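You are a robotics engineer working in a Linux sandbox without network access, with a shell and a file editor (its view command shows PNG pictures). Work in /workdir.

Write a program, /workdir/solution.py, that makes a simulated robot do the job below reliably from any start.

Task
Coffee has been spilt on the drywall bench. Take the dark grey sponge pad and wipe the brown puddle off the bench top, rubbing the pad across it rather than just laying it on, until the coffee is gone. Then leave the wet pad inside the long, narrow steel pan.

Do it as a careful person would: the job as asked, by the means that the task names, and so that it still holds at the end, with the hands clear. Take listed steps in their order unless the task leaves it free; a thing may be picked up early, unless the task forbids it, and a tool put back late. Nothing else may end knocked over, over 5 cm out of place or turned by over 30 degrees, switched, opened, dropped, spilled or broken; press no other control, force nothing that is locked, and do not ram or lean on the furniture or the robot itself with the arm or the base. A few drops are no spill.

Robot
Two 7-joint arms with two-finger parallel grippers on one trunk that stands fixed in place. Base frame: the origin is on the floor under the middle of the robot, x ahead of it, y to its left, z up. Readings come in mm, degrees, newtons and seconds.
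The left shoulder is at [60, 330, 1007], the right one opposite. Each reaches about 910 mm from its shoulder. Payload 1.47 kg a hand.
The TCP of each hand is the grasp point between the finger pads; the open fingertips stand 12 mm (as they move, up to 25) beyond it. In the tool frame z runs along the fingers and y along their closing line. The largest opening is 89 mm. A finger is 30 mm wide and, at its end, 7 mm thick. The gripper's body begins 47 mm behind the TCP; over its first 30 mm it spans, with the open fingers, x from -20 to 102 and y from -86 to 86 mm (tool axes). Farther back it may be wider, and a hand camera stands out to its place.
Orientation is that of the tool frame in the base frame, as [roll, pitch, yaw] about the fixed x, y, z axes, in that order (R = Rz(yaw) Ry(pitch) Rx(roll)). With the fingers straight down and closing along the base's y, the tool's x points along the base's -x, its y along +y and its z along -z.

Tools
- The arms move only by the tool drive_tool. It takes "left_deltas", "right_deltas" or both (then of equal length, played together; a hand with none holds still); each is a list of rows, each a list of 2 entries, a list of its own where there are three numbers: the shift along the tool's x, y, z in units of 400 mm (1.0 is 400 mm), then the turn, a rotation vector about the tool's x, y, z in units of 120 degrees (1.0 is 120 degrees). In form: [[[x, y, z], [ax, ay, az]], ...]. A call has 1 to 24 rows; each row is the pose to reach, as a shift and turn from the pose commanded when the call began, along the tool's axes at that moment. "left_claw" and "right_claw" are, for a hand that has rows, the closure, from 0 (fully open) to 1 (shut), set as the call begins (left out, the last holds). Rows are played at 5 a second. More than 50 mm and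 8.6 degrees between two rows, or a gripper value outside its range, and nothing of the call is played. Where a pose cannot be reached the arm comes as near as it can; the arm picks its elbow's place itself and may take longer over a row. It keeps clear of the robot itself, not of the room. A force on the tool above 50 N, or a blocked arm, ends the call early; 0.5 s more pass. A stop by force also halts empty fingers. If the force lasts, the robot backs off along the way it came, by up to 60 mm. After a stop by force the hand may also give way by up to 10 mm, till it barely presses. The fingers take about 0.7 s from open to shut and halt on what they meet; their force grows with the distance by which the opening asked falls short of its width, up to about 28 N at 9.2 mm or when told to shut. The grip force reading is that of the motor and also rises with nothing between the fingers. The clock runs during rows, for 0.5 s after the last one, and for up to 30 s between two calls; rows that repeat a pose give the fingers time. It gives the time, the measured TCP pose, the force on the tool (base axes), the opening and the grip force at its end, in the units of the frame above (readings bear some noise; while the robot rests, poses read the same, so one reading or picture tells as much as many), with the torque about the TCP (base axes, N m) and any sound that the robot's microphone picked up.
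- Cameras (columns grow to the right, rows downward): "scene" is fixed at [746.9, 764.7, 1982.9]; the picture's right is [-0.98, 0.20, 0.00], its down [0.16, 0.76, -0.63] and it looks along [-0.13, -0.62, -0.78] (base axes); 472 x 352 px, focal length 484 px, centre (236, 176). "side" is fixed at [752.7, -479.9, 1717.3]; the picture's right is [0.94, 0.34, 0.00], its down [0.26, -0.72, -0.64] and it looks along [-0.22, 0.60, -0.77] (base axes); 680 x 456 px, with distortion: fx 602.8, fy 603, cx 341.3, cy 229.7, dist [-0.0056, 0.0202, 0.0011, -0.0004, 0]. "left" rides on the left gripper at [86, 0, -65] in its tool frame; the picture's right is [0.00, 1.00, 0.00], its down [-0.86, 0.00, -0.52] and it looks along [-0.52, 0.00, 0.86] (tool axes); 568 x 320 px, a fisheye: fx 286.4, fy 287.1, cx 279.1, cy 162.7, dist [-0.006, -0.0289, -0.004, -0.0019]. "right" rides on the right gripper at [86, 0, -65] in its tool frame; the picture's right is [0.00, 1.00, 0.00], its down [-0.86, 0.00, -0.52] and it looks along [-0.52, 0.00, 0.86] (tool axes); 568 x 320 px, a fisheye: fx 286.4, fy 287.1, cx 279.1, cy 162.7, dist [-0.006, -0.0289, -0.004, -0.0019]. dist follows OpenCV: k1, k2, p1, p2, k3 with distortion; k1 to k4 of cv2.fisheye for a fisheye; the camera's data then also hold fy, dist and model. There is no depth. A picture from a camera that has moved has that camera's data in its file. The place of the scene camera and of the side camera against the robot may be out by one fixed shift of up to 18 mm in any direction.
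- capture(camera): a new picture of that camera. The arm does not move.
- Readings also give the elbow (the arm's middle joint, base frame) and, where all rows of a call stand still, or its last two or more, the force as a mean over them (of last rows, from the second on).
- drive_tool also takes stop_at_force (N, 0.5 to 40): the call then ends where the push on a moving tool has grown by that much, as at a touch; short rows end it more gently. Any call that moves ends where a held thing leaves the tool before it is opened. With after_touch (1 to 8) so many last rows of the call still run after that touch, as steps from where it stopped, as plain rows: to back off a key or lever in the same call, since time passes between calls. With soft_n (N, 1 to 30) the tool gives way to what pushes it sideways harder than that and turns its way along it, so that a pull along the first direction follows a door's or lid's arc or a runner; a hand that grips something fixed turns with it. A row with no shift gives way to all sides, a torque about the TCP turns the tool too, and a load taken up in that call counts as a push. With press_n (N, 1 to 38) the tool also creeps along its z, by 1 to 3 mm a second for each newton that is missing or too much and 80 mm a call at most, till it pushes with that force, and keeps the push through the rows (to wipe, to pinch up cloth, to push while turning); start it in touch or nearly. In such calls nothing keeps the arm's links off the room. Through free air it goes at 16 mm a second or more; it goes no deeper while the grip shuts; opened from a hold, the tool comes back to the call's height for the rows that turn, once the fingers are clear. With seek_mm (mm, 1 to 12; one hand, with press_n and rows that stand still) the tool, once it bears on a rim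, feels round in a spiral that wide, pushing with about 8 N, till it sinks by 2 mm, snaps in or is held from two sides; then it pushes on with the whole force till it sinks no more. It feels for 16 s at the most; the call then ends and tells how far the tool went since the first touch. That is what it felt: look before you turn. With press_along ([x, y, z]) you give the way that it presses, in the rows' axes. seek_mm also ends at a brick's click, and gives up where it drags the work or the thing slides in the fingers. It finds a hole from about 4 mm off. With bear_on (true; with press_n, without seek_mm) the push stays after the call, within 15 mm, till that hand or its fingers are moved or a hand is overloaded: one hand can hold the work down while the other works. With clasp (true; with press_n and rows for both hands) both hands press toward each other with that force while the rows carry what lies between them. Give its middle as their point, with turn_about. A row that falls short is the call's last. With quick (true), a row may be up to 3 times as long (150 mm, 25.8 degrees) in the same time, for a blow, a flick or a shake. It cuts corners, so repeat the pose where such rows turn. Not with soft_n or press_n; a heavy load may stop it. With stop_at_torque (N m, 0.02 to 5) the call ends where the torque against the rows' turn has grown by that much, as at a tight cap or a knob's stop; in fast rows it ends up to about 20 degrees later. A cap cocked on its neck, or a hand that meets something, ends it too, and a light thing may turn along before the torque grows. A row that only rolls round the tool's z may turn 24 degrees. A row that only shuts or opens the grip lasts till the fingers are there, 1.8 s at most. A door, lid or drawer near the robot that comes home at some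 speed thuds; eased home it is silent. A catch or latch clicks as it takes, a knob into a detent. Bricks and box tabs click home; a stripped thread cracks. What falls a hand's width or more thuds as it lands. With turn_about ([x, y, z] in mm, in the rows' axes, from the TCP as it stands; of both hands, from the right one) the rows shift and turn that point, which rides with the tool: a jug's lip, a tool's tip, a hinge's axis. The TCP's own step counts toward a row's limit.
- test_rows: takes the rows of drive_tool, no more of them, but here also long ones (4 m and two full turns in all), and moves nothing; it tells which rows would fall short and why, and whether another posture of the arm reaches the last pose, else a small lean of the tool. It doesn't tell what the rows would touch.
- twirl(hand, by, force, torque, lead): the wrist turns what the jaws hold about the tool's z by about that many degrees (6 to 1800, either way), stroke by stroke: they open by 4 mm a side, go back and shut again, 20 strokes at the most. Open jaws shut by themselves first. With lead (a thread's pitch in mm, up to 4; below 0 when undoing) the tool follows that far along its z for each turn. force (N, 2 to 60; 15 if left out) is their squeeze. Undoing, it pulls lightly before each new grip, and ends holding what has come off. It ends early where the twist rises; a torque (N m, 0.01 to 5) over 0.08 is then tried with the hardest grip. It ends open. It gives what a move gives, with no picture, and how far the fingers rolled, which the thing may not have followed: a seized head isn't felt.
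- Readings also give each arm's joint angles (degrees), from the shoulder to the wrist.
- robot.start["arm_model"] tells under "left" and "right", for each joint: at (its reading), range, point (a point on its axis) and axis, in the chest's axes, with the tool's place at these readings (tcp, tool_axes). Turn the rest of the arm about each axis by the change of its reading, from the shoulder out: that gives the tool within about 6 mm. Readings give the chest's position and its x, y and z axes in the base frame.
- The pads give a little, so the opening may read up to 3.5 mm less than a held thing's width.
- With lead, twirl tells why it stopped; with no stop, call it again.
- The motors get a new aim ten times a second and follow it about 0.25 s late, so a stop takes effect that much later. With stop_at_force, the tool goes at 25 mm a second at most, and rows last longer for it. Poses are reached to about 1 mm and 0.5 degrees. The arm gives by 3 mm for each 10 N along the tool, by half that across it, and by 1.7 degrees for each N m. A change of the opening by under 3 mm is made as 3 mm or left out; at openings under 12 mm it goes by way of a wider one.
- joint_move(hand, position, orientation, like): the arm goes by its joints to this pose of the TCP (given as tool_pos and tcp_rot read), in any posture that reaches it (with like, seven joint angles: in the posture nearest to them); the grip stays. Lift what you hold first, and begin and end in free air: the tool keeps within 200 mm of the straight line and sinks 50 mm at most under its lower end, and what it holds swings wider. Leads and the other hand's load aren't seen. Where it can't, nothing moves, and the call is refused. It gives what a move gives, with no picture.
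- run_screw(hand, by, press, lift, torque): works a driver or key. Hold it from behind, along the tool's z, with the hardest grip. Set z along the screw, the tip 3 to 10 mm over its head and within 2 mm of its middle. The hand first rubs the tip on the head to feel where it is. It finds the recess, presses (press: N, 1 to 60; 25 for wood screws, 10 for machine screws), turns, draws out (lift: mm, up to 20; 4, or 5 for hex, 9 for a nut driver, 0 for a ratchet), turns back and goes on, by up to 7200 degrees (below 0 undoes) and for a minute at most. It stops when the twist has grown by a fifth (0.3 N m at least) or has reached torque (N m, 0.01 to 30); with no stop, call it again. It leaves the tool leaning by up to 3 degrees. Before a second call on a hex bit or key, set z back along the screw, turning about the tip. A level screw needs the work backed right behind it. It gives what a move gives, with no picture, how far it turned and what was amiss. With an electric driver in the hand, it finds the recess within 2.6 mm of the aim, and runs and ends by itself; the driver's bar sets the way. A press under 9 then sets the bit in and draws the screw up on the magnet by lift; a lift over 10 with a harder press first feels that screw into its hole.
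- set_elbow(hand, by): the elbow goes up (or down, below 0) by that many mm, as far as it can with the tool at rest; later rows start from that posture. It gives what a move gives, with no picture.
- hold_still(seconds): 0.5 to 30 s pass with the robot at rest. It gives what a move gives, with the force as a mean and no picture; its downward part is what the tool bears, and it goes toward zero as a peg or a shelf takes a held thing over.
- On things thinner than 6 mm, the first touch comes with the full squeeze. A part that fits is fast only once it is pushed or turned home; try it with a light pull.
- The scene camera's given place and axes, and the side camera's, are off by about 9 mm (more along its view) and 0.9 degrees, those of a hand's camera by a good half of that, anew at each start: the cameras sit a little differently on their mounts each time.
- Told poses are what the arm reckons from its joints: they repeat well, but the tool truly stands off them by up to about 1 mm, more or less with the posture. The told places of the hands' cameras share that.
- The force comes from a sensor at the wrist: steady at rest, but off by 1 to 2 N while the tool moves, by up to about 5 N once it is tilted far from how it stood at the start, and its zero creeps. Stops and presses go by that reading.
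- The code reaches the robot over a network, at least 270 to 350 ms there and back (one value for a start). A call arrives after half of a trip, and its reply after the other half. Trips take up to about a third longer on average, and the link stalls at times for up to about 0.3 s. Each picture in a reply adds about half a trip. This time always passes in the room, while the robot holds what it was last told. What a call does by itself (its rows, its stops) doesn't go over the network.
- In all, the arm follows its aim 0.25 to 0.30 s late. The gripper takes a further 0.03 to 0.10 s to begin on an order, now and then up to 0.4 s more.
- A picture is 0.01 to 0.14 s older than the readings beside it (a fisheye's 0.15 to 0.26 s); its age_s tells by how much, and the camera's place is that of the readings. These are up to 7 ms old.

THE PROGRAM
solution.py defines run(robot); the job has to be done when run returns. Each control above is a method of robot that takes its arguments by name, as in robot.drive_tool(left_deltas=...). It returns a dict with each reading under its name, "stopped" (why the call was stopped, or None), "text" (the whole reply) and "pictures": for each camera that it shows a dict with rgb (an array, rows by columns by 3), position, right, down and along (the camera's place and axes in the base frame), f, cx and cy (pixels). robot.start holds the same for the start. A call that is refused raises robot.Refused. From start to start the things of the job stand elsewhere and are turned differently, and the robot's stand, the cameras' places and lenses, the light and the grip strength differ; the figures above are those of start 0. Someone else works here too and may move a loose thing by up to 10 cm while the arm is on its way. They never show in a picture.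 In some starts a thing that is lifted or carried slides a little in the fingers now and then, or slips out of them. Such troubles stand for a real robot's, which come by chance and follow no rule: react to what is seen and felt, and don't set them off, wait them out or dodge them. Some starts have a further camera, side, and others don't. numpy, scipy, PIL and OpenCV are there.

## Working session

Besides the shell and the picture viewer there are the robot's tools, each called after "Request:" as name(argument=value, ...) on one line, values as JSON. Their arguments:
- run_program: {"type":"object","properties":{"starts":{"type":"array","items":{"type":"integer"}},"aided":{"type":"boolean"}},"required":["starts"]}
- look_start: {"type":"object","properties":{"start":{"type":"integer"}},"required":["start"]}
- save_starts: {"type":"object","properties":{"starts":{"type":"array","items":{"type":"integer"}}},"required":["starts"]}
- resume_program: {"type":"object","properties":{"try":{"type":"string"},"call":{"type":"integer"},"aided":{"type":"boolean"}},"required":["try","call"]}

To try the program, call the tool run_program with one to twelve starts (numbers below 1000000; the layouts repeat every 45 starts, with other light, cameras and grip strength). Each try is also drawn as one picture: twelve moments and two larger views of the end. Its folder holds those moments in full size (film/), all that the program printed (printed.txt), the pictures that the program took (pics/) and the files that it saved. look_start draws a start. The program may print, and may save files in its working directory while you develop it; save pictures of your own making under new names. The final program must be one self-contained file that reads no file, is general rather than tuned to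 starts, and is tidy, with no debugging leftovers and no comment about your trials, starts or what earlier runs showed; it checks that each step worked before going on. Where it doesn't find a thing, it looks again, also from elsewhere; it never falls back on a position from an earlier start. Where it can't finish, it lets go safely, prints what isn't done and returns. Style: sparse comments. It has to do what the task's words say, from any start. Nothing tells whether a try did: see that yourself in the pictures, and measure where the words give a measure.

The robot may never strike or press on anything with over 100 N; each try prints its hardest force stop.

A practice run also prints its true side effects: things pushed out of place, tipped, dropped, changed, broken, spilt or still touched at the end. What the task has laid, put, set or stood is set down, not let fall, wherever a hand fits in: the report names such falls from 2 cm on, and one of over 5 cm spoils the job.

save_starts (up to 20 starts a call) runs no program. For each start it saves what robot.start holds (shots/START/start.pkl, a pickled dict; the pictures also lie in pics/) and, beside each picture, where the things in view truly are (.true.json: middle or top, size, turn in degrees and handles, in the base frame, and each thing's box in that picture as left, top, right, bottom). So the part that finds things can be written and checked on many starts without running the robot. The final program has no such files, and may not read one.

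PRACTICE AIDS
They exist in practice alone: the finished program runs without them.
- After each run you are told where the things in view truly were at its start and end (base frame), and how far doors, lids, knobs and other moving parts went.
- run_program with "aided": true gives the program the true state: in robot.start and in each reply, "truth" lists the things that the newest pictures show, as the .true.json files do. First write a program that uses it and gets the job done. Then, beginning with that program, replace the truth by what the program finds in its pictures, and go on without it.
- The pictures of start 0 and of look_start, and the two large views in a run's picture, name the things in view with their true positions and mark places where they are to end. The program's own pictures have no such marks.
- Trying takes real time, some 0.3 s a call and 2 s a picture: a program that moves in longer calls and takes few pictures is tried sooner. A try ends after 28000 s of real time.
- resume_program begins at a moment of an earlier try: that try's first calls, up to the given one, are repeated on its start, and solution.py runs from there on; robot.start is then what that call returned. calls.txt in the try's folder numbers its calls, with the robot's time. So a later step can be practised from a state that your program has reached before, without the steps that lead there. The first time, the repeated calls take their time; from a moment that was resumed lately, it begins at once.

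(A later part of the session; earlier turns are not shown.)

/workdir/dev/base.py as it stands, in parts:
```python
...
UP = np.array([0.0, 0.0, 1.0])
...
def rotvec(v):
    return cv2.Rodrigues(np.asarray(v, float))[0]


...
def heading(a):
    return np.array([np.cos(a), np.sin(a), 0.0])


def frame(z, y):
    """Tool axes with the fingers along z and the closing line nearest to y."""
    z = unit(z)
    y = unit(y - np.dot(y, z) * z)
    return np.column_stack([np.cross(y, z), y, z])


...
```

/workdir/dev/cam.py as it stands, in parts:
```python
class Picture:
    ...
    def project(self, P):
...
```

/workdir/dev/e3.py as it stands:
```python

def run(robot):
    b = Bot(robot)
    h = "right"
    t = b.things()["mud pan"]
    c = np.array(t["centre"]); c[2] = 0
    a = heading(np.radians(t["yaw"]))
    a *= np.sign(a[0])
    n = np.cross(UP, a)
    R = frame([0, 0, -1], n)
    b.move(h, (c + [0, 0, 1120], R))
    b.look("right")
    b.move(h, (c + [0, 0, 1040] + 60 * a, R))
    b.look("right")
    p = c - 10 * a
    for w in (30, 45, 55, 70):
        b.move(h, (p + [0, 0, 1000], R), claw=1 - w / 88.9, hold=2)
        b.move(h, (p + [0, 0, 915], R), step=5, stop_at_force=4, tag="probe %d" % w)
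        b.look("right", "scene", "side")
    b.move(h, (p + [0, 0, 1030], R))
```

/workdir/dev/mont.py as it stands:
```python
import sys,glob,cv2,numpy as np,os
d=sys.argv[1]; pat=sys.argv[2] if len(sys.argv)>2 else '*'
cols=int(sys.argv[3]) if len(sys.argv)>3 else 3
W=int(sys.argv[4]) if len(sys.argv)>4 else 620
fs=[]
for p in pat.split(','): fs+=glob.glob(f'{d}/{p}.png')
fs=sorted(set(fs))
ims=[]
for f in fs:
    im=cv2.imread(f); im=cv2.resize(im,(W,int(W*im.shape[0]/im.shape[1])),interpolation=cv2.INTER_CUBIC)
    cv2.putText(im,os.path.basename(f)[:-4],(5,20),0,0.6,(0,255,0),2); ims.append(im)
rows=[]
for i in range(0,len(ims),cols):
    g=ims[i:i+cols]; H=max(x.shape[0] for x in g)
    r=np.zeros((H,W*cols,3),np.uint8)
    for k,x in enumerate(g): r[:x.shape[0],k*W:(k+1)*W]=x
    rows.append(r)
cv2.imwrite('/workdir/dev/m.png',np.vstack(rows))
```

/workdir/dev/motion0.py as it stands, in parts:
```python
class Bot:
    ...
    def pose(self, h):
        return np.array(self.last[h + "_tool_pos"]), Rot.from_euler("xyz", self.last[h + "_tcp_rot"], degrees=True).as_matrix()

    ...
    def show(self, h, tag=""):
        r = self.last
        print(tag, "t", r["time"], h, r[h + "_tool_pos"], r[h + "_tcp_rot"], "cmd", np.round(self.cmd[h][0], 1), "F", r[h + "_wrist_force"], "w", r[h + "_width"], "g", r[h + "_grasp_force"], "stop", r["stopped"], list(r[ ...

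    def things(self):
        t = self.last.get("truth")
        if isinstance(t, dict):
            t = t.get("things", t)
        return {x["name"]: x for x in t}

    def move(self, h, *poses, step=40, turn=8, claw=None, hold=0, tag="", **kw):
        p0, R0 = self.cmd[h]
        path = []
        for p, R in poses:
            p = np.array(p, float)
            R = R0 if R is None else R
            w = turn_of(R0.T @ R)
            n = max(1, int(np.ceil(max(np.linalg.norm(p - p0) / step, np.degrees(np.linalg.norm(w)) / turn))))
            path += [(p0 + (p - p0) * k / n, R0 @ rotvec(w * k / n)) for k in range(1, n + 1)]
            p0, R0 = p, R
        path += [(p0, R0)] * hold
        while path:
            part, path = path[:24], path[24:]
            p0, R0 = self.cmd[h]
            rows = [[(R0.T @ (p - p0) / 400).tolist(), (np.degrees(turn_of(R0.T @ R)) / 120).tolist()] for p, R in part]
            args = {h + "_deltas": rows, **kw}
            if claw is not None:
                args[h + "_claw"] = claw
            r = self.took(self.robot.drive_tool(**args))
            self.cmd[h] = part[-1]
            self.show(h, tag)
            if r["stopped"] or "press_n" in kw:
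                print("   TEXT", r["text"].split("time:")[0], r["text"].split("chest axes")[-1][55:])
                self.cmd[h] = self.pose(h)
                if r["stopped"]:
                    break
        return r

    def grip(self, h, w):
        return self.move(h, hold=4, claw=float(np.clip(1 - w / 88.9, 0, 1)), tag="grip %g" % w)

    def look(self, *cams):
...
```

```bash
cd /workdir; grep -v "sanding\|TEXT" runs/005_start17/printed.txt | cut -c1-160 | head -18; python3 dev/mont.py runs/005_start17/pics '0[12345]*right,00[1-9]*right,0[12]*side' 3 620
```

```text
 t 3.2 right [585.5, -32.4, 1136.7] [-179.9, 0.1, 168.1] cmd [ 631.    2. 1120.] F [0.0, -0.2, -0.1] w 88.8 g 0.1 stop None []
    {'name': 'mud pan', 'centre': [631.0, 2.0, 939.0], 'size': [310.0, 105.0, 78.0], 'yaw': -14.0, 'tilt': 0, 'foot_top_z': [900.0, 978.0]}
 t 6.1 right [644.4, -44.3, 1056.9] [-179.8, 0.1, 168.1] cmd [ 689.2  -12.5 1040. ] F [0.1, 0.0, 0.1] w 88.8 g 0.0 stop None []
    {'name': 'mud pan', 'centre': [631.0, 2.0, 939.0], 'size': [310.0, 105.0, 78.0], 'yaw': -14.0, 'tilt': 0, 'foot_top_z': [900.0, 978.0]}
 t 8.8 right [575.6, -29.6, 1017.5] [179.8, -0.1, 168.1] cmd [ 621.3    4.4 1000. ] F [0.3, -0.1, 0.0] w 29.9 g 0.1 stop None []
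probe 30 t 10.8 right [576.5, -30.1, 1002.8] [179.8, -0.1, 168.1] cmd [621.3   4.4 915. ] F [0.3, -0.5, 0.9] w 29.7 g 0.0 stop stopped in row 6 (right hand): th
    {'name': 'mud pan', 'centre': [724.0, -10.0, 939.0], 'size': [310.0, 105.0, 78.0], 'yaw': -14.0, 'tilt': 0, 'foot_top_z': [900.0, 978.0]}
 t 15.0 right [620.5, 4.8, 998.7] [-179.9, -0.1, 166.0] cmd [ 621.3    4.4 1000. ] F [0.0, 0.1, -0.1] w 44.9 g 0.1 stop None []
probe 45 t 18.6 right [621.0, 4.4, 949.1] [-179.7, 0.3, 166.1] cmd [621.3   4.4 915. ] F [0.2, 0.8, 1.0] w 44.9 g 0.1 stop stopped in row 13 (right hand): the f
    {'name': 'mud pan', 'centre': [721.0, -15.0, 939.0], 'size': [310.0, 105.0, 78.0], 'yaw': -12.0, 'tilt': 0, 'foot_top_z': [900.0, 978.0]}
 t 22.0 right [620.9, 3.7, 999.9] [179.7, -0.2, 165.6] cmd [ 621.3    4.4 1000. ] F [0.2, 0.0, 0.0] w 54.7 g 0.1 stop None []
probe 55 t 25.5 right [620.9, 4.7, 951.9] [179.8, -0.2, 165.6] cmd [621.3   4.4 915. ] F [-0.2, 0.0, 0.4] w 54.5 g 0.1 stop stopped in row 12 (right hand): the 
    {'name': 'mud pan', 'centre': [721.0, -16.0, 939.0], 'size': [310.0, 105.0, 78.0], 'yaw': -12.0, 'tilt': 0, 'foot_top_z': [900.0, 978.0]}
 t 28.9 right [621.0, 4.0, 999.8] [180.0, 0.1, 166.1] cmd [ 621.3    4.4 1000. ] F [0.3, -0.1, 0.0] w 70.4 g 0.1 stop None []
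probe 70 t 30.9 right [621.7, 3.8, 988.8] [-179.9, 0.1, 166.1] cmd [621.3   4.4 915. ] F [0.2, 0.0, 0.5] w 70.4 g 0.1 stop stopped in row 5 (right hand): the fo
    {'name': 'mud pan', 'centre': [719.0, -16.0, 939.0], 'size': [310.0, 105.0, 78.0], 'yaw': -12.0, 'tilt': 0, 'foot_top_z': [900.0, 978.0]}
 t 34.0 right [620.9, 4.3, 1029.2] [180.0, 0.1, 166.1] cmd [ 621.3    4.4 1030. ] F [0.1, 0.0, 0.8] w 70.4 g 0.1 stop None []
```

View /workdir/dev/m.png

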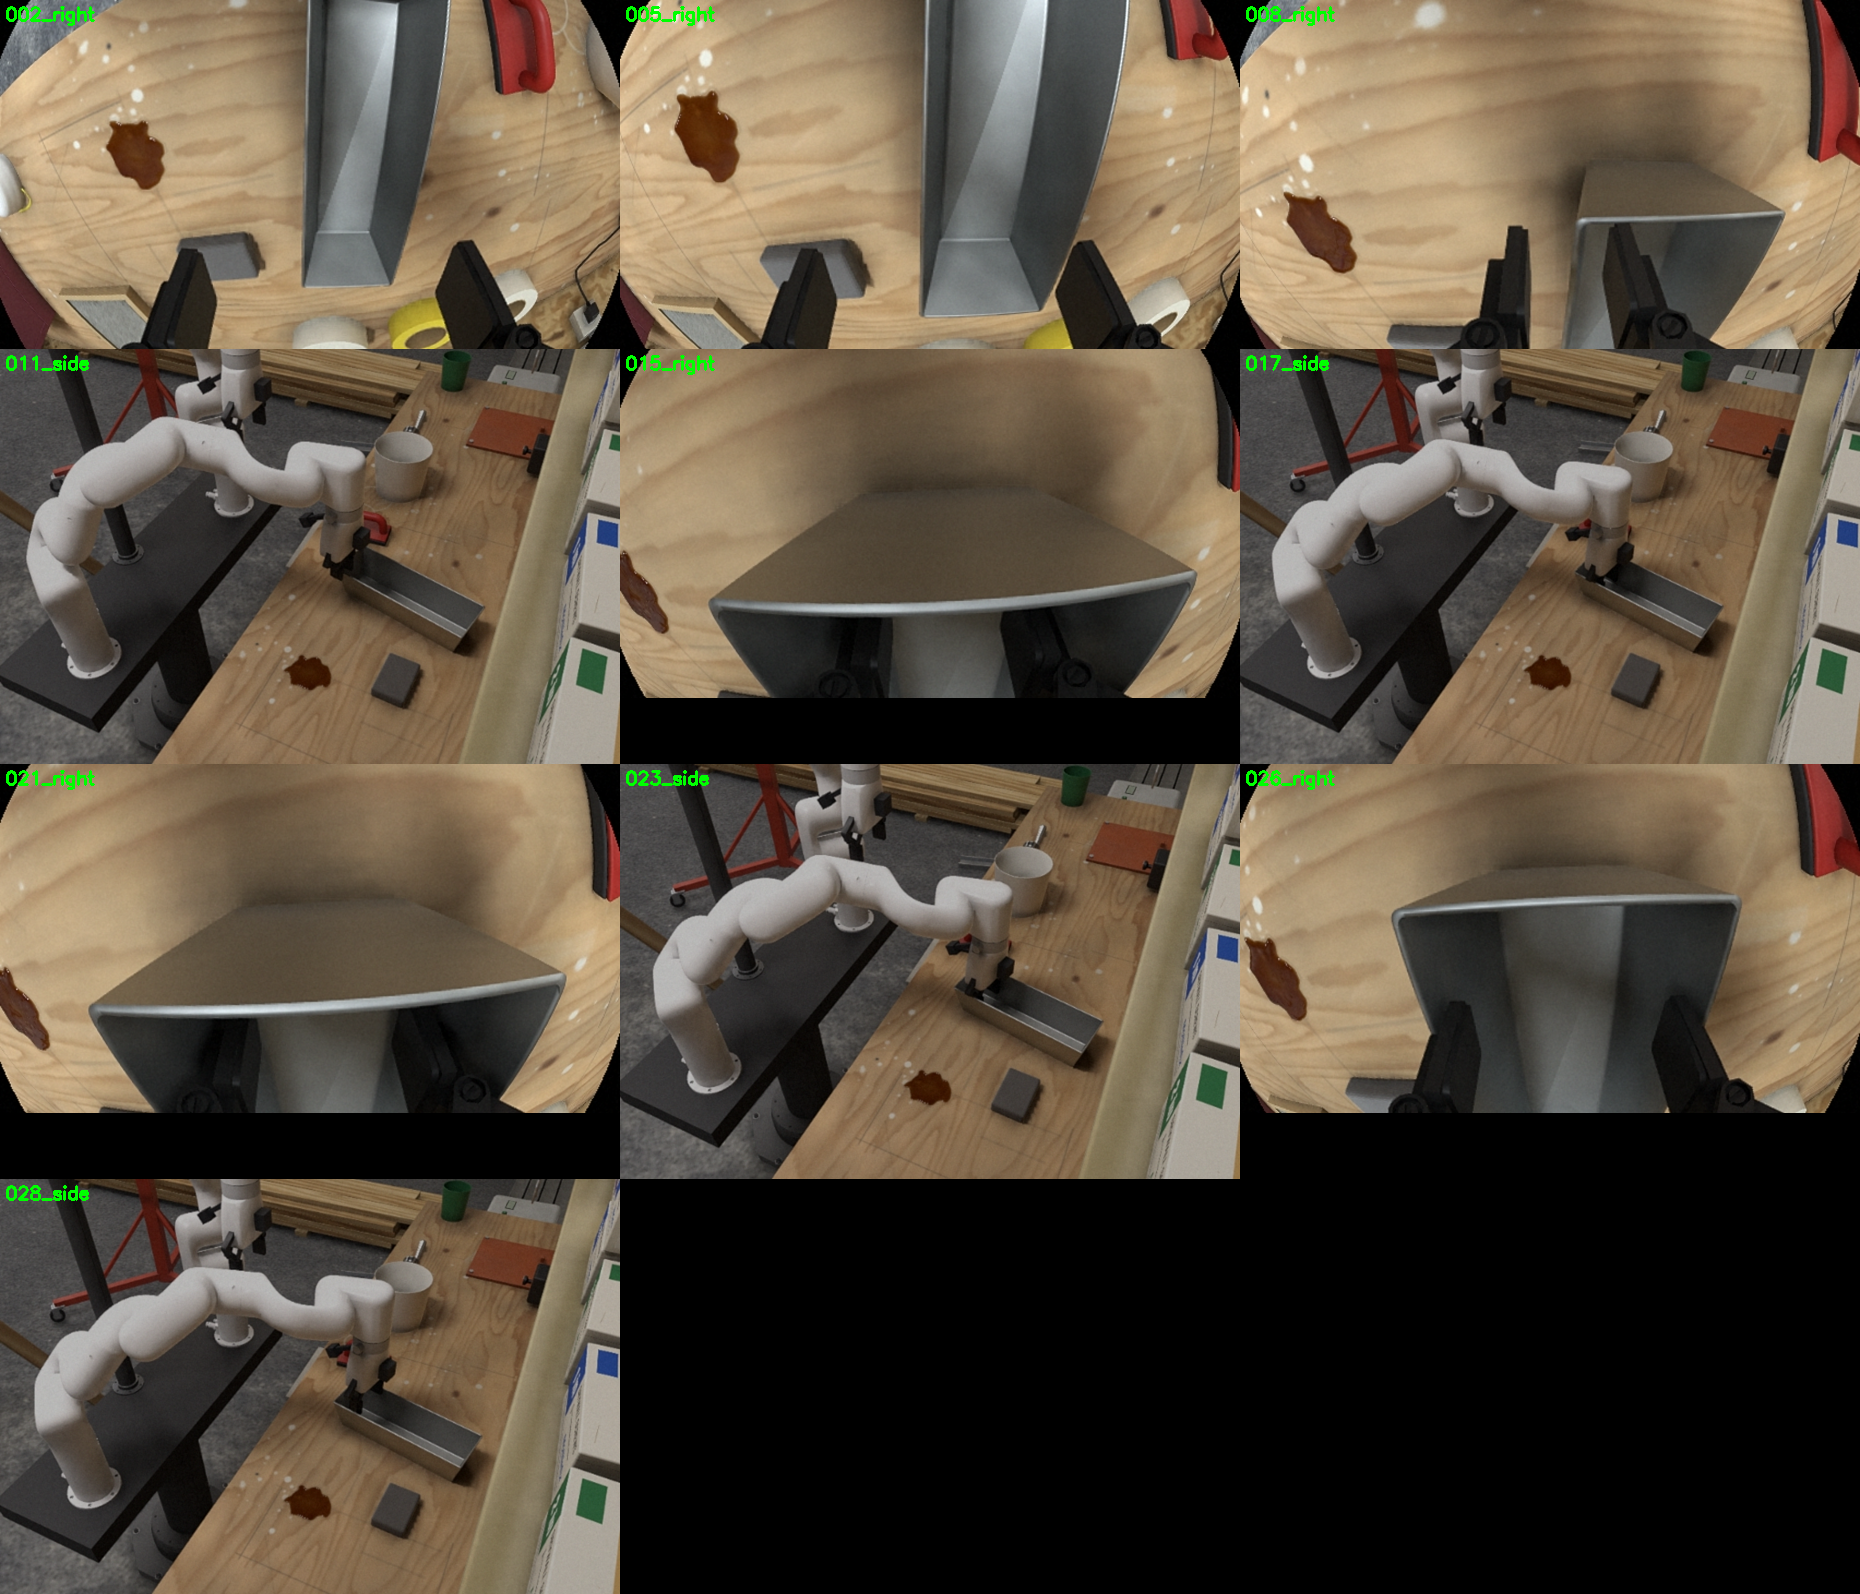

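```bash
cd /workdir; cat > dev/util.py <<'E'
import json,glob,os,pickle
exec(open('/workdir/dev/base.py').read()); exec(open('/workdir/dev/cam.py').read())
def load(f):
    d=json.load(open(f[:-4]+'.json')); d['rgb']=cv2.imread(f)[:,:,::-1].copy(); return Picture(d)
E
python3 - <<'E'
exec(open('/workdir/dev/util.py').read())
out=[]
for f in ('002_right','005_right'):
    p=load(f'/workdir/runs/005_start17/pics/{f}.png')
    a=heading(np.radians(-14)); n=np.cross(UP,a); c=np.array([631,2,0.])
    for z in (902,978):
        U,V=np.meshgrid(np.arange(-180,180,.25),np.arange(-70,70,.25))
        P=c+U[...,None]*a+V[...,None]*n+z*UP
        uv=p.project(P).astype(np.float32)
        im=cv2.remap(p.rgb,uv[...,0],uv[...,1],cv2.INTER_CUBIC)[:,:,::-1].copy()
        for u in range(-180,180,10):
            cv2.line(im,((u+180)*4,270),((u+180)*4,290 if u%50 else 310),(0,255,0),1)
        for v in range(-70,70,10):
            for u0 in (720,1100): cv2.line(im,(u0-10,(v+70)*4),(u0+(10 if v%50 else 30),(v+70)*4),(0,255,0),1)
        out.append(im)
cv2.imwrite('/workdir/dev/m.png',np.vstack(out[:2]+out[2:3]))
E
python3 - <<'E'
import re
s=open('/workdir/dev/motion0.py').read()
s=s.replace('''            if r["stopped"] or "press_n" in kw:
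                print("   TEXT", r["text"].split("time:")[0], r["text"].split("chest axes")[-1][55:])
''','''            notes = [l for l in r["text"].split("\\n") if not l.startswith(("time", "left_", "right_", "chest", "left joints allow", "right joints allow"))]
            if notes:
                print("   TEXT", notes)
            if r["stopped"] or "press_n" in kw or np.linalg.norm(self.pose(h)[0] - self.cmd[h][0]) > 8:
''').replace('"stop", r["stopped"], list(r["pictures"]))','"stop", bool(r["stopped"]))')
open('/workdir/dev/motion0.py','w').write(s)
s=open('/workdir/dev/e3.py').read()
s=s.replace("for w in (30, 45, 55, 70):","for w in (20, 35, 45, 55, 62, 70):").replace('b.look("right", "scene", "side")','b.look("right")')
open('/workdir/dev/e3.py','w').write(s)
E
cat dev/base.py dev/cam.py dev/motion0.py dev/e3.py > solution.py
```

```text
(no output)
```

View /workdir/dev/m.png

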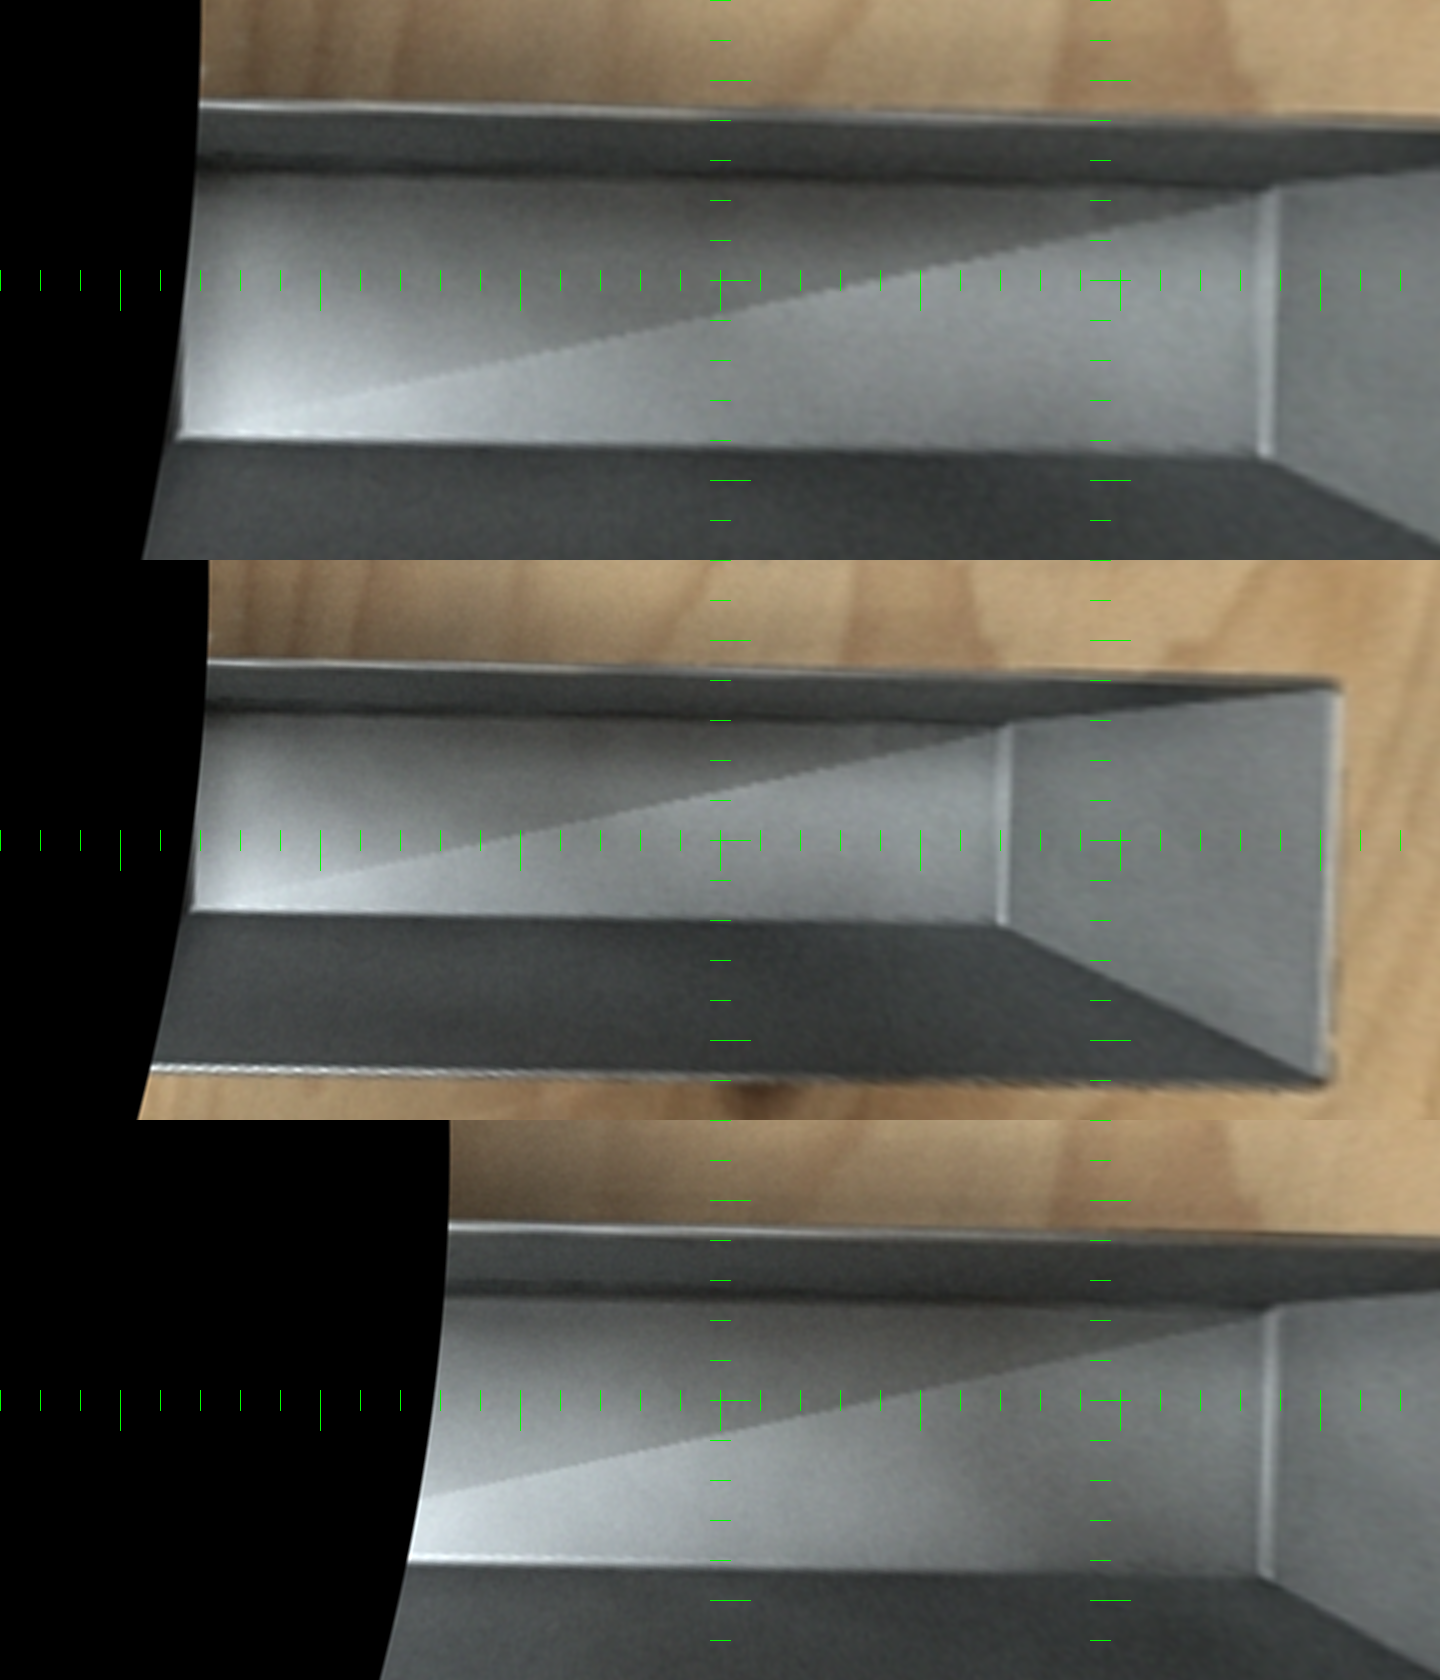

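Request:
run_program(starts=[26], aided=true)

```text
start 26: the program ran to its end; ended at 40 s after 23 calls; force stops 0; side effects: none; picture: runs/006_start26/film.png
truly, at the start (base frame, mm): sanding sponge middle [766.0, -150.0, 913.0]; mud pan middle [616.0, 17.0, 939.0], turned 167.0 degrees; rubber float middle [546.0, 250.0, 937.0], turned 5.0 degrees; dust mask middle [525.0, -450.0, 932.0], turned -90.0 degrees
truly, at the end (base frame, mm): sanding sponge middle [766.0, -150.0, 913.0]; mud pan middle [614.0, 16.0, 939.0], turned 167.0 degrees; rubber float middle [546.0, 250.0, 937.0], turned 5.0 degrees; joint tape roll middle [1018.0, -41.0, 926.0], turned -90.0 degrees; mesh tape roll middle [1016.0, 130.0, 924.0], turned -90.0 degrees
9.0], 'size': [310.0, 105.0, 78.0], 'yaw': 167.0, 'tilt': 0, 'foot_top_z': [900.0, 978.0]}
 t 25.9 right [605.9, 17.8, 999.9] [179.8, -0.2, 167.0] cmd [ 606.3   19.2 1000. ] F [0.2, 0.3, 0.0] w 55.6 g 0.0 stop False
probe 55 t 29.1 right [606.6, 18.5, 953.5] [179.9, -0.2, 167.1] cmd [606.3  19.2 915. ] F [0.2, 0.1, 0.6] w 54.9 g 0.1 stop True
   TEXT ["stopped in row 12 (right hand): the force on the tool changed by as much as was asked; the commanded pose now lies on the row's line, as far along as the tool got"]
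    {'name': 'sanding sponge', 'centre': [766.0, -150.0, 913.0], 'corners': [[736.0, -100.0, 912.0], [732.0, -197.0, 915.0], [796.0, -200.0, 915.0], [800.0, -103.0, 915.0]], 'top_z': 926.0}
    {'name': 'mud pan', 'centre': [616.0, 16.0, 939.0], 'size': [310.0, 105.0, 78.0], 'yaw': 167.0, 'tilt': 0, 'foot_top_z': [900.0, 978.0]}
 t 31.5 right [605.6, 19.1, 999.8] [179.9, -0.2, 167.0] cmd [ 606.3   19.2 1000. ] F [0.0, 0.3, -0.3] w 61.6 g 0.1 stop False
probe 62 t 34.3 right [605.7, 19.6, 963.0] [180.0, -0.3, 167.1] cmd [606.3  19.2 915. ] F [-0.1, -0.2, -1.0] w 61.2 g 0.0 stop True
   TEXT ["stopped in row 10 (right hand): the force on the tool changed by as much as was asked; the commanded pose now lies on the row's line, as far along as the tool got"]
    {'name': 'sanding sponge', 'centre': [766.0, -150.0, 913.0], 'corners': [[736.0, -100.0, 912.0], [732.0, -197.0, 915.0], [796.0, -200.0, 915.0], [800.0, -103.0, 915.0]], 'top_z': 926.0}
    {'name': 'mud pan', 'centre': [615.0, 17.0, 939.0], 'size': [310.0, 105.0, 78.0], 'yaw': 167.0, 'tilt': 0, 'foot_top_z': [900.0, 978.0]}
 t 36.5 right [606.0, 19.5, 1001.3] [-180.0, 0.4, 166.6] cmd [ 606.3   19.2 1000. ] F [0.1, 0.1, 0.0] w 70.5 g 0.0 stop False
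probe 70 t 38.3 right [606.4, 19.4, 990.1] [179.9, 0.4, 166.6] cmd [606.3  19.2 915. ] F [0.2, 0.0, 0.6] w 70.5 g 0.2 stop True
   TEXT ["stopped in row 5 (right hand): the force on the tool changed by as much as was asked; the commanded pose now lies on the row's line, as far along as the tool got"]
    {'name': 'sanding sponge', 'centre': [766.0, -150.0, 913.0], 'corners': [[736.0, -100.0, 912.0], [732.0, -197.0, 915.0], [796.0, -200.0, 915.0], [800.0, -103.0, 915.0]], 'top_z': 926.0}
    {'name': 'mud pan', 'centre': [614.0, 16.0, 939.0], 'size': [310.0, 105.0, 78.0], 'yaw': 167.0, 'tilt': 0, 'foot_top_z': [900.0, 978.0]}
 t 40.1 right [605.8, 19.1, 1030.4] [-179.9, 0.3, 167.2] cmd [ 606.3   19.2 1030. ] F [0.2, 0.1, 0.4] w 70.5 g 0.1 stop False
```

```bash
cd /workdir; grep -v "sanding\|mud pan\|stopped in" runs/006_start26/printed.txt | cut -c1-300
```

```text
 t 3.1 right [578.5, -14.2, 1132.7] [179.9, 0.0, 168.6] cmd [ 616.   17. 1120.] F [0.1, 0.4, 0.3] w 88.8 g 0.1 stop False
   TEXT ['right hand out of reach, approached as far as the arm can: row 10 (row 10: the arm is stretched; short by 13.0 mm and 0.0 degrees)']
 t 5.3 right [585.0, -13.6, 1123.3] [179.9, -0.1, 168.5] cmd [ 674.5    3.5 1040. ] F [-0.2, 0.1, -0.4] w 88.8 g 0.1 stop False
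   TEXT ['right hand out of reach, approached as far as the arm can: row 1 (row 1: the arm is stretched; short by 23.0 mm and 0.0 degrees)']
 t 8.1 right [606.6, 19.3, 1000.3] [179.9, 0.1, 167.0] cmd [ 606.3   19.2 1000. ] F [0.3, 0.3, 0.3] w 19.6 g 0.0 stop False
probe 20 t 11.8 right [607.1, 19.3, 944.4] [179.9, 0.1, 167.0] cmd [606.3  19.2 915. ] F [0.5, 0.3, 0.7] w 19.6 g 0.0 stop True
 t 14.2 right [605.2, 19.0, 1000.0] [-179.8, 0.1, 167.0] cmd [ 606.3   19.2 1000. ] F [0.6, 0.2, -0.2] w 34.5 g 0.0 stop False
probe 35 t 17.8 right [606.4, 19.6, 946.7] [-179.9, 0.1, 167.0] cmd [606.3  19.2 915. ] F [-0.7, -0.8, 1.4] w 34.5 g 0.1 stop True
 t 20.1 right [605.6, 18.3, 999.7] [-179.9, 0.2, 167.0] cmd [ 606.3   19.2 1000. ] F [0.1, -0.1, 0.1] w 45.6 g 0.1 stop False
probe 45 t 23.5 right [605.8, 19.4, 949.8] [-179.9, 0.1, 167.1] cmd [606.3  19.2 915. ] F [-0.1, -0.3, 1.2] w 45.2 g 0.0 stop True
 t 25.9 right [605.9, 17.8, 999.9] [179.8, -0.2, 167.0] cmd [ 606.3   19.2 1000. ] F [0.2, 0.3, 0.0] w 55.6 g 0.0 stop False
probe 55 t 29.1 right [606.6, 18.5, 953.5] [179.9, -0.2, 167.1] cmd [606.3  19.2 915. ] F [0.2, 0.1, 0.6] w 54.9 g 0.1 stop True
 t 31.5 right [605.6, 19.1, 999.8] [179.9, -0.2, 167.0] cmd [ 606.3   19.2 1000. ] F [0.0, 0.3, -0.3] w 61.6 g 0.1 stop False
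probe 62 t 34.3 right [605.7, 19.6, 963.0] [180.0, -0.3, 167.1] cmd [606.3  19.2 915. ] F [-0.1, -0.2, -1.0] w 61.2 g 0.0 stop True
 t 36.5 right [606.0, 19.5, 1001.3] [-180.0, 0.4, 166.6] cmd [ 606.3   19.2 1000. ] F [0.1, 0.1, 0.0] w 70.5 g 0.0 stop False
probe 70 t 38.3 right [606.4, 19.4, 990.1] [179.9, 0.4, 166.6] cmd [606.3  19.2 915. ] F [0.2, 0.0, 0.6] w 70.5 g 0.2 stop True
 t 40.1 right [605.8, 19.1, 1030.4] [-179.9, 0.3, 167.2] cmd [ 606.3   19.2 1030. ] F [0.2, 0.1, 0.4] w 70.5 g 0.1 stop False
```

```bash
cd /workdir; cat > dev/e4.py <<'E'

def run(robot):
    b = Bot(robot)
    h = "right"
    c = np.array(b.things()["sanding sponge"]["centre"])
    t = b.things()["mud pan"]
    R = rotvec([0, -np.radians(7), 0]) @ rotvec([np.radians(10), 0, 0]) @ frame([0, 0, -1], heading(np.radians(-2)))
    r = b.move(h, ([600, -200, 1100], R), (c + [0, 0, 14] - 50 * R[:, 2], R))
    b.move(h, (c + [0, 0, 14], R), step=20)
    b.grip(h, 50)
    b.move(h, (c + [-30, -20, 50], R), ([690, -200, 960], R), ([690, -200, 930], R), step=20)
    b.grip(h, 88)
    b.move(h, ([690, -200, 990], R))
    b.look("right")
    c = np.array(b.things()["sanding sponge"]["centre"])
    R = frame([0, 0, -1], heading(np.radians(-2)))
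    b.move(h, (c + [0, 0, 70], R), (c + [0, 0, 13], R), step=20)
    b.grip(h, 50)
    b.move(h, (c + [-50, 0, 110], R), step=20)
    b.look("right")
    c = np.array(t["centre"]); c[2] = 0
    a = heading(np.radians(t["yaw"]))
    a *= np.sign(a[0])
    n = np.cross(UP, a)
    R = frame([0, 0, -1], n)
    p = c - 20 * a
    b.move(h, (p + [0, 0, 1025], R))
    b.look("right")
    b.move(h, (p + [0, 0, 915], R), step=5, stop_at_force=3, tag="down")
    b.look("right", "side")
    for w, z in ((56, 956), (60, 963), (64, 972), (68, 982), (72, 995)):
        b.move(h, (p + [0, 0, z], R), step=5)
        b.grip(h, w)
        b.look("right")
    b.move(h, (p + [0, 0, 1030], R))
    b.look("right")
E
cat dev/base.py dev/cam.py dev/motion0.py dev/e4.py > solution.py
```

```text
(no output)
```

Request:
run_program(starts=[26], aided=true)

```text
start 26: the program ran to its end; ended at 52 s after 33 calls; force stops 0; side effects: sanding sponge was laid on the spill, not wiped over it; picture: runs/007_start26/film.png
truly, at the start (base frame, mm): sanding sponge middle [766.0, -150.0, 913.0]; mud pan middle [616.0, 17.0, 939.0], turned 167.0 degrees; rubber float middle [546.0, 250.0, 937.0], turned 5.0 degrees; dust mask middle [525.0, -450.0, 932.0], turned -90.0 degrees
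truly, at the end (base frame, mm): sanding sponge middle [597.0, 23.0, 917.0]; mud pan middle [615.0, 18.0, 939.0], turned 167.0 degrees; rubber float middle [546.0, 250.0, 937.0], turned 5.0 degrees; joint tape roll middle [1018.0, -41.0, 926.0], turned -90.0 degrees; mesh tape roll middle [1016.0, 130.0, 924.0], turned -90.0 degrees
2 stop False
    {'name': 'sanding sponge', 'centre': [596.0, 22.0, 947.0], 'corners': [[557.0, 64.0, 949.0], [542.0, 1.0, 946.0], [635.0, -21.0, 949.0], [650.0, 42.0, 949.0]], 'top_z': 961.0}
    {'name': 'mud pan', 'centre': [616.0, 17.0, 939.0], 'size': [310.0, 105.0, 78.0], 'yaw': 167.0, 'tilt': 0, 'foot_top_z': [900.0, 978.0]}
 t 39.4 right [595.7, 21.6, 971.1] [-179.9, 0.1, 166.9] cmd [596.5  21.5 972. ] F [0.5, 0.1, 0.2] w 61.2 g 2.2 stop False
grip 64 t 41.2 right [595.7, 21.5, 971.5] [-179.9, 0.1, 166.9] cmd [596.5  21.5 972. ] F [0.1, 0.0, 0.3] w 63.2 g 0.1 stop False
    {'name': 'sanding sponge', 'centre': [596.0, 22.0, 957.0], 'corners': [[557.0, 64.0, 958.0], [542.0, 1.0, 955.0], [636.0, -21.0, 959.0], [650.0, 42.0, 959.0]], 'top_z': 970.0}
    {'name': 'mud pan', 'centre': [615.0, 17.0, 939.0], 'size': [310.0, 105.0, 78.0], 'yaw': 167.0, 'tilt': 0, 'foot_top_z': [900.0, 978.0]}
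 t 43.1 right [596.0, 22.4, 981.5] [-179.9, 0.1, 166.9] cmd [596.5  21.5 982. ] F [0.3, 0.0, -0.2] w 64.4 g 1.9 stop False
grip 68 t 44.9 right [596.0, 22.1, 981.5] [-179.9, 0.1, 166.9] cmd [596.5  21.5 982. ] F [0.1, -0.9, 0.2] w 67.2 g 0.2 stop False
    {'name': 'sanding sponge', 'centre': [596.0, 22.0, 965.0], 'corners': [[557.0, 64.0, 966.0], [542.0, 2.0, 964.0], [636.0, -20.0, 967.0], [651.0, 42.0, 966.0]], 'top_z': 978.0}
    {'name': 'mud pan', 'centre': [615.0, 18.0, 939.0], 'size': [310.0, 105.0, 78.0], 'yaw': 167.0, 'tilt': 0, 'foot_top_z': [900.0, 978.0]}
 t 47.0 right [596.6, 22.1, 994.8] [-179.9, 0.1, 166.9] cmd [596.5  21.5 995. ] F [0.2, 0.2, -0.2] w 67.6 g 0.1 stop False
grip 72 t 49.0 right [596.5, 22.2, 994.8] [-179.9, 0.1, 166.9] cmd [596.5  21.5 995. ] F [0.4, 0.1, 0.0] w 71.6 g 0.2 stop False
    {'name': 'sanding sponge', 'centre': [597.0, 23.0, 917.0], 'corners': [[557.0, 65.0, 919.0], [543.0, 3.0, 916.0], [637.0, -19.0, 919.0], [651.0, 43.0, 919.0]], 'top_z': 930.0}
    {'name': 'mud pan', 'centre': [615.0, 18.0, 939.0], 'size': [310.0, 105.0, 78.0], 'yaw': 167.0, 'tilt': 0, 'foot_top_z': [900.0, 978.0]}
 t 50.9 right [596.0, 21.4, 1029.7] [-180.0, 0.2, 166.9] cmd [ 596.5   21.5 1030. ] F [0.2, 0.2, 0.5] w 71.6 g 0.0 stop False
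    {'name': 'sanding sponge', 'centre': [597.0, 23.0, 917.0], 'corners': [[557.0, 65.0, 919.0], [543.0, 3.0, 916.0], [637.0, -19.0, 919.0], [651.0, 43.0, 919.0]], 'top_z': 930.0}
    {'name': 'mud pan', 'centre': [615.0, 18.0, 939.0], 'size': [310.0, 105.0, 78.0], 'yaw': 167.0, 'tilt': 0, 'foot_top_z': [900.0, 978.0]}
```

```bash
cd /workdir; grep -v "mud pan\|stopped in" runs/007_start26/printed.txt | cut -c1-200 | head -26; python3 dev/mont.py runs/007_start26/pics '0[12345]*right,00[1-9]*right,0[12]*side' 4 480
```

```text
 t 4.5 right [759.9, -157.8, 976.1] [173.3, -9.9, 89.3] cmd [ 760.  -158.7  975.9] F [0.2, 0.3, -1.0] w 88.8 g 0.1 stop False
 t 6.0 right [766.1, -148.6, 927.6] [173.1, -10.0, 89.3] cmd [ 766. -150.  927.] F [0.0, 0.2, 0.1] w 88.8 g 0.1 stop False
grip 50 t 8.2 right [766.0, -149.4, 929.8] [173.0, -10.0, 89.3] cmd [ 766. -150.  927.] F [-0.5, -0.1, 3.3] w 52.0 g 5.5 stop False
 t 10.7 right [690.4, -199.9, 931.1] [173.1, -10.0, 89.3] cmd [ 690. -200.  930.] F [0.2, -0.4, 1.1] w 51.6 g 5.2 stop False
grip 88 t 12.9 right [690.2, -199.6, 929.8] [173.1, -10.0, 89.3] cmd [ 690. -200.  930.] F [0.0, 0.1, 0.2] w 87.6 g 0.0 stop False
 t 14.2 right [690.2, -200.3, 989.4] [173.2, -10.0, 89.2] cmd [ 690. -200.  990.] F [0.4, 0.1, 0.0] w 87.6 g 0.1 stop False
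    {'name': 'sanding sponge', 'centre': [692.0, -200.0, 913.0], 'corners': [[662.0, -150.0, 912.0], [658.0, -247.0, 915.0], [722.0, -250.0, 915.0], [726.0, -153.0, 915.0]], 'top_z': 926.0}
 t 16.8 right [692.1, -199.2, 927.0] [179.9, -0.1, 88.0] cmd [ 692. -200.  926.] F [0.3, 0.1, 0.2] w 87.6 g 0.0 stop False
grip 50 t 18.9 right [692.1, -199.4, 927.7] [179.9, -0.1, 88.0] cmd [ 692. -200.  926.] F [0.2, 0.3, 2.6] w 52.0 g 5.3 stop False
 t 21.1 right [641.4, -199.4, 1022.4] [179.9, -0.1, 88.0] cmd [ 642. -200. 1023.] F [-0.1, 0.2, -0.4] w 51.6 g 5.3 stop False
    {'name': 'sanding sponge', 'centre': [642.0, -200.0, 1006.0], 'corners': [[611.0, -151.0, 1004.0], [607.0, -245.0, 1007.0], [672.0, -248.0, 1007.0], [676.0, -154.0, 1007.0]], 'top_z': 1019.0}
 t 24.8 right [596.6, 21.7, 1024.1] [-179.8, 0.1, 167.0] cmd [ 596.5   21.5 1025. ] F [0.5, 0.0, -0.1] w 51.6 g 5.2 stop False
    {'name': 'sanding sponge', 'centre': [597.0, 22.0, 1008.0], 'corners': [[558.0, 64.0, 1009.0], [543.0, 1.0, 1006.0], [635.0, -20.0, 1009.0], [650.0, 43.0, 1009.0]], 'top_z': 1021.0}
down t 29.7 right [597.0, 21.4, 952.1] [-180.0, 0.1, 167.0] cmd [596.5  21.5 915. ] F [-0.2, -0.3, 0.6] w 51.6 g 4.9 stop True
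    {'name': 'sanding sponge', 'centre': [597.0, 21.0, 935.0], 'corners': [[559.0, 64.0, 936.0], [544.0, 0.0, 933.0], [636.0, -21.0, 936.0], [651.0, 42.0, 936.0]], 'top_z': 948.0}
 t 32.1 right [595.9, 22.1, 956.1] [-179.9, 0.1, 166.9] cmd [596.5  21.5 956. ] F [0.3, 0.1, -0.1] w 51.6 g 4.8 stop False
grip 56 t 33.9 right [596.0, 22.0, 956.4] [-179.9, 0.1, 166.9] cmd [596.5  21.5 956. ] F [0.2, 0.0, 0.2] w 56.0 g 0.7 stop False
    {'name': 'sanding sponge', 'centre': [596.0, 22.0, 940.0], 'corners': [[557.0, 64.0, 941.0], [543.0, 1.0, 939.0], [635.0, -21.0, 941.0], [650.0, 43.0, 942.0]], 'top_z': 953.0}
 t 35.8 right [595.7, 21.9, 962.9] [-179.9, 0.1, 166.9] cmd [596.5  21.5 963. ] F [0.3, 0.2, -0.1] w 57.2 g 3.6 stop False
grip 60 t 37.5 right [595.8, 22.0, 962.8] [-179.9, 0.1, 166.9] cmd [596.5  21.5 963. ] F [0.3, 0.4, -0.2] w 59.1 g 0.2 stop False
    {'name': 'sanding sponge', 'centre': [596.0, 22.0, 947.0], 'corners': [[557.0, 64.0, 949.0], [542.0, 1.0, 946.0], [635.0, -21.0, 949.0], [650.0, 42.0, 949.0]], 'top_z': 961.0}
 t 39.4 right [595.7, 21.6, 971.1] [-179.9, 0.1, 166.9] cmd [596.5  21.5 972. ] F [0.5, 0.1, 0.2] w 61.2 g 2.2 stop False
grip 64 t 41.2 right [595.7, 21.5, 971.5] [-179.9, 0.1, 166.9] cmd [596.5  21.5 972. ] F [0.1, 0.0, 0.3] w 63.2 g 0.1 stop False
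    {'name': 'sanding sponge', 'centre': [596.0, 22.0, 957.0], 'corners': [[557.0, 64.0, 958.0], [542.0, 1.0, 955.0], [636.0, -21.0, 959.0], [650.0, 42.0, 959.0]], 'top_z': 970.0}
 t 43.1 right [596.0, 22.4, 981.5] [-179.9, 0.1, 166.9] cmd [596.5  21.5 982. ] F [0.3, 0.0, -0.2] w 64.4 g 1.9 stop False
grip 68 t 44.9 right [596.0, 22.1, 981.5] [-179.9, 0.1, 166.9] cmd [596.5  21.5 982. ] F [0.1, -0.9, 0.2] w 67.2 g 0.2 stop False
```

View /workdir/dev/m.png

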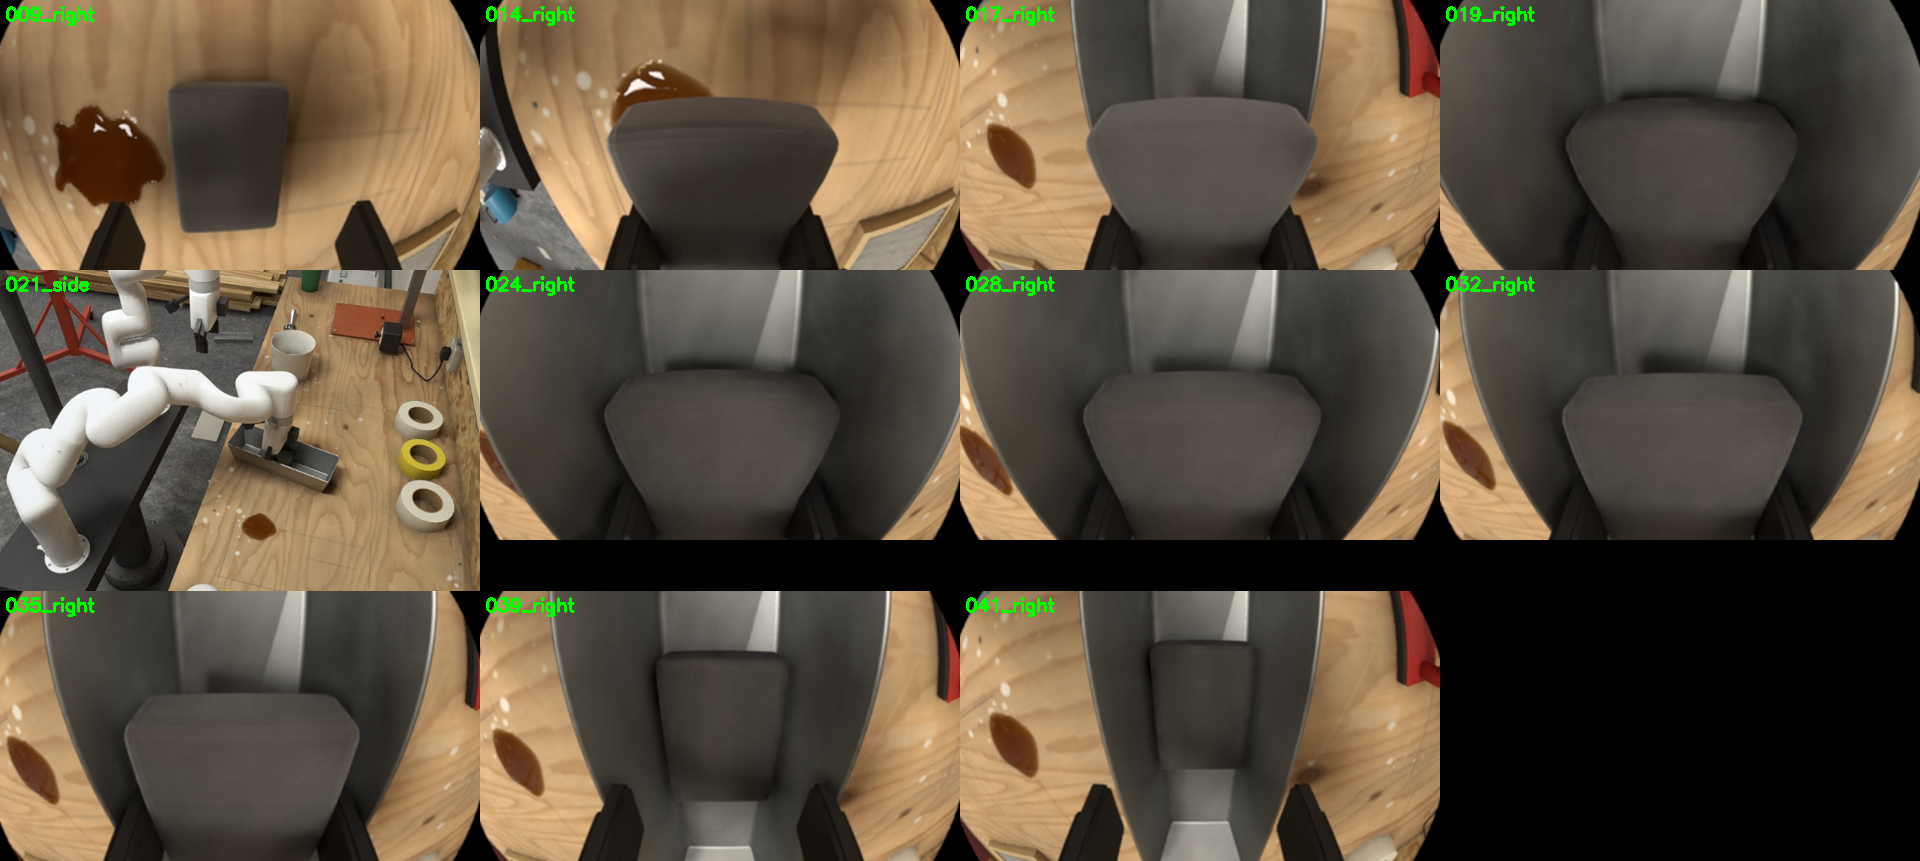

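```bash
cd /workdir; cat > dev/e5.py <<'E'

def run(robot):
    b = Bot(robot)
    h = "right"
    c = np.array(b.things()["sanding sponge"]["centre"])
    R = rotvec([0, -np.radians(7), 0]) @ rotvec([np.radians(10), 0, 0]) @ frame([0, 0, -1], heading(np.radians(-2)))
    r = b.move(h, ([600, -200, 1100], R), (c + [0, 0, 14] - 50 * R[:, 2], R))
    b.move(h, (c + [0, 0, 14], R), step=20)
    b.grip(h, 50)
    b.move(h, (c + [-30, -20, 50], R), ([690, -330, 960], R), ([690, -330, 930], R), step=30)
    b.grip(h, 88)
    b.move(h, ([690, -330, 990], R))
    b.look("right")
    for yaw, w0, tip, w1 in ((-2, 35, 914, 8), (88, 45, 914, 10), (88, 60, 912, 20)):
        c = np.array(b.things()["sanding sponge"]["centre"]); c[2] = 0
        R = frame([0, 0, -1], heading(np.radians(yaw)))
        b.move(h, (c + [0, 0, 975], R), claw=1 - w0 / 88.9, hold=2)
        b.move(h, (c + [0, 0, tip + 23], R), step=8, hold=2, tag="pressed")
        b.look("right")
        b.grip(h, w1)
        b.look("right")
        b.move(h, (c + [0, 0, 980], R), step=15, hold=5, tag="lifted")
        b.look("right")
        b.move(h, (c + [0, 0, 950], R), step=15)
        b.grip(h, 50)
        b.move(h, (c + [0, 0, 990], R), step=25)
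        b.look("right")
E
cat dev/base.py dev/cam.py dev/motion0.py dev/e5.py > solution.py
```

```text
(no output)
```

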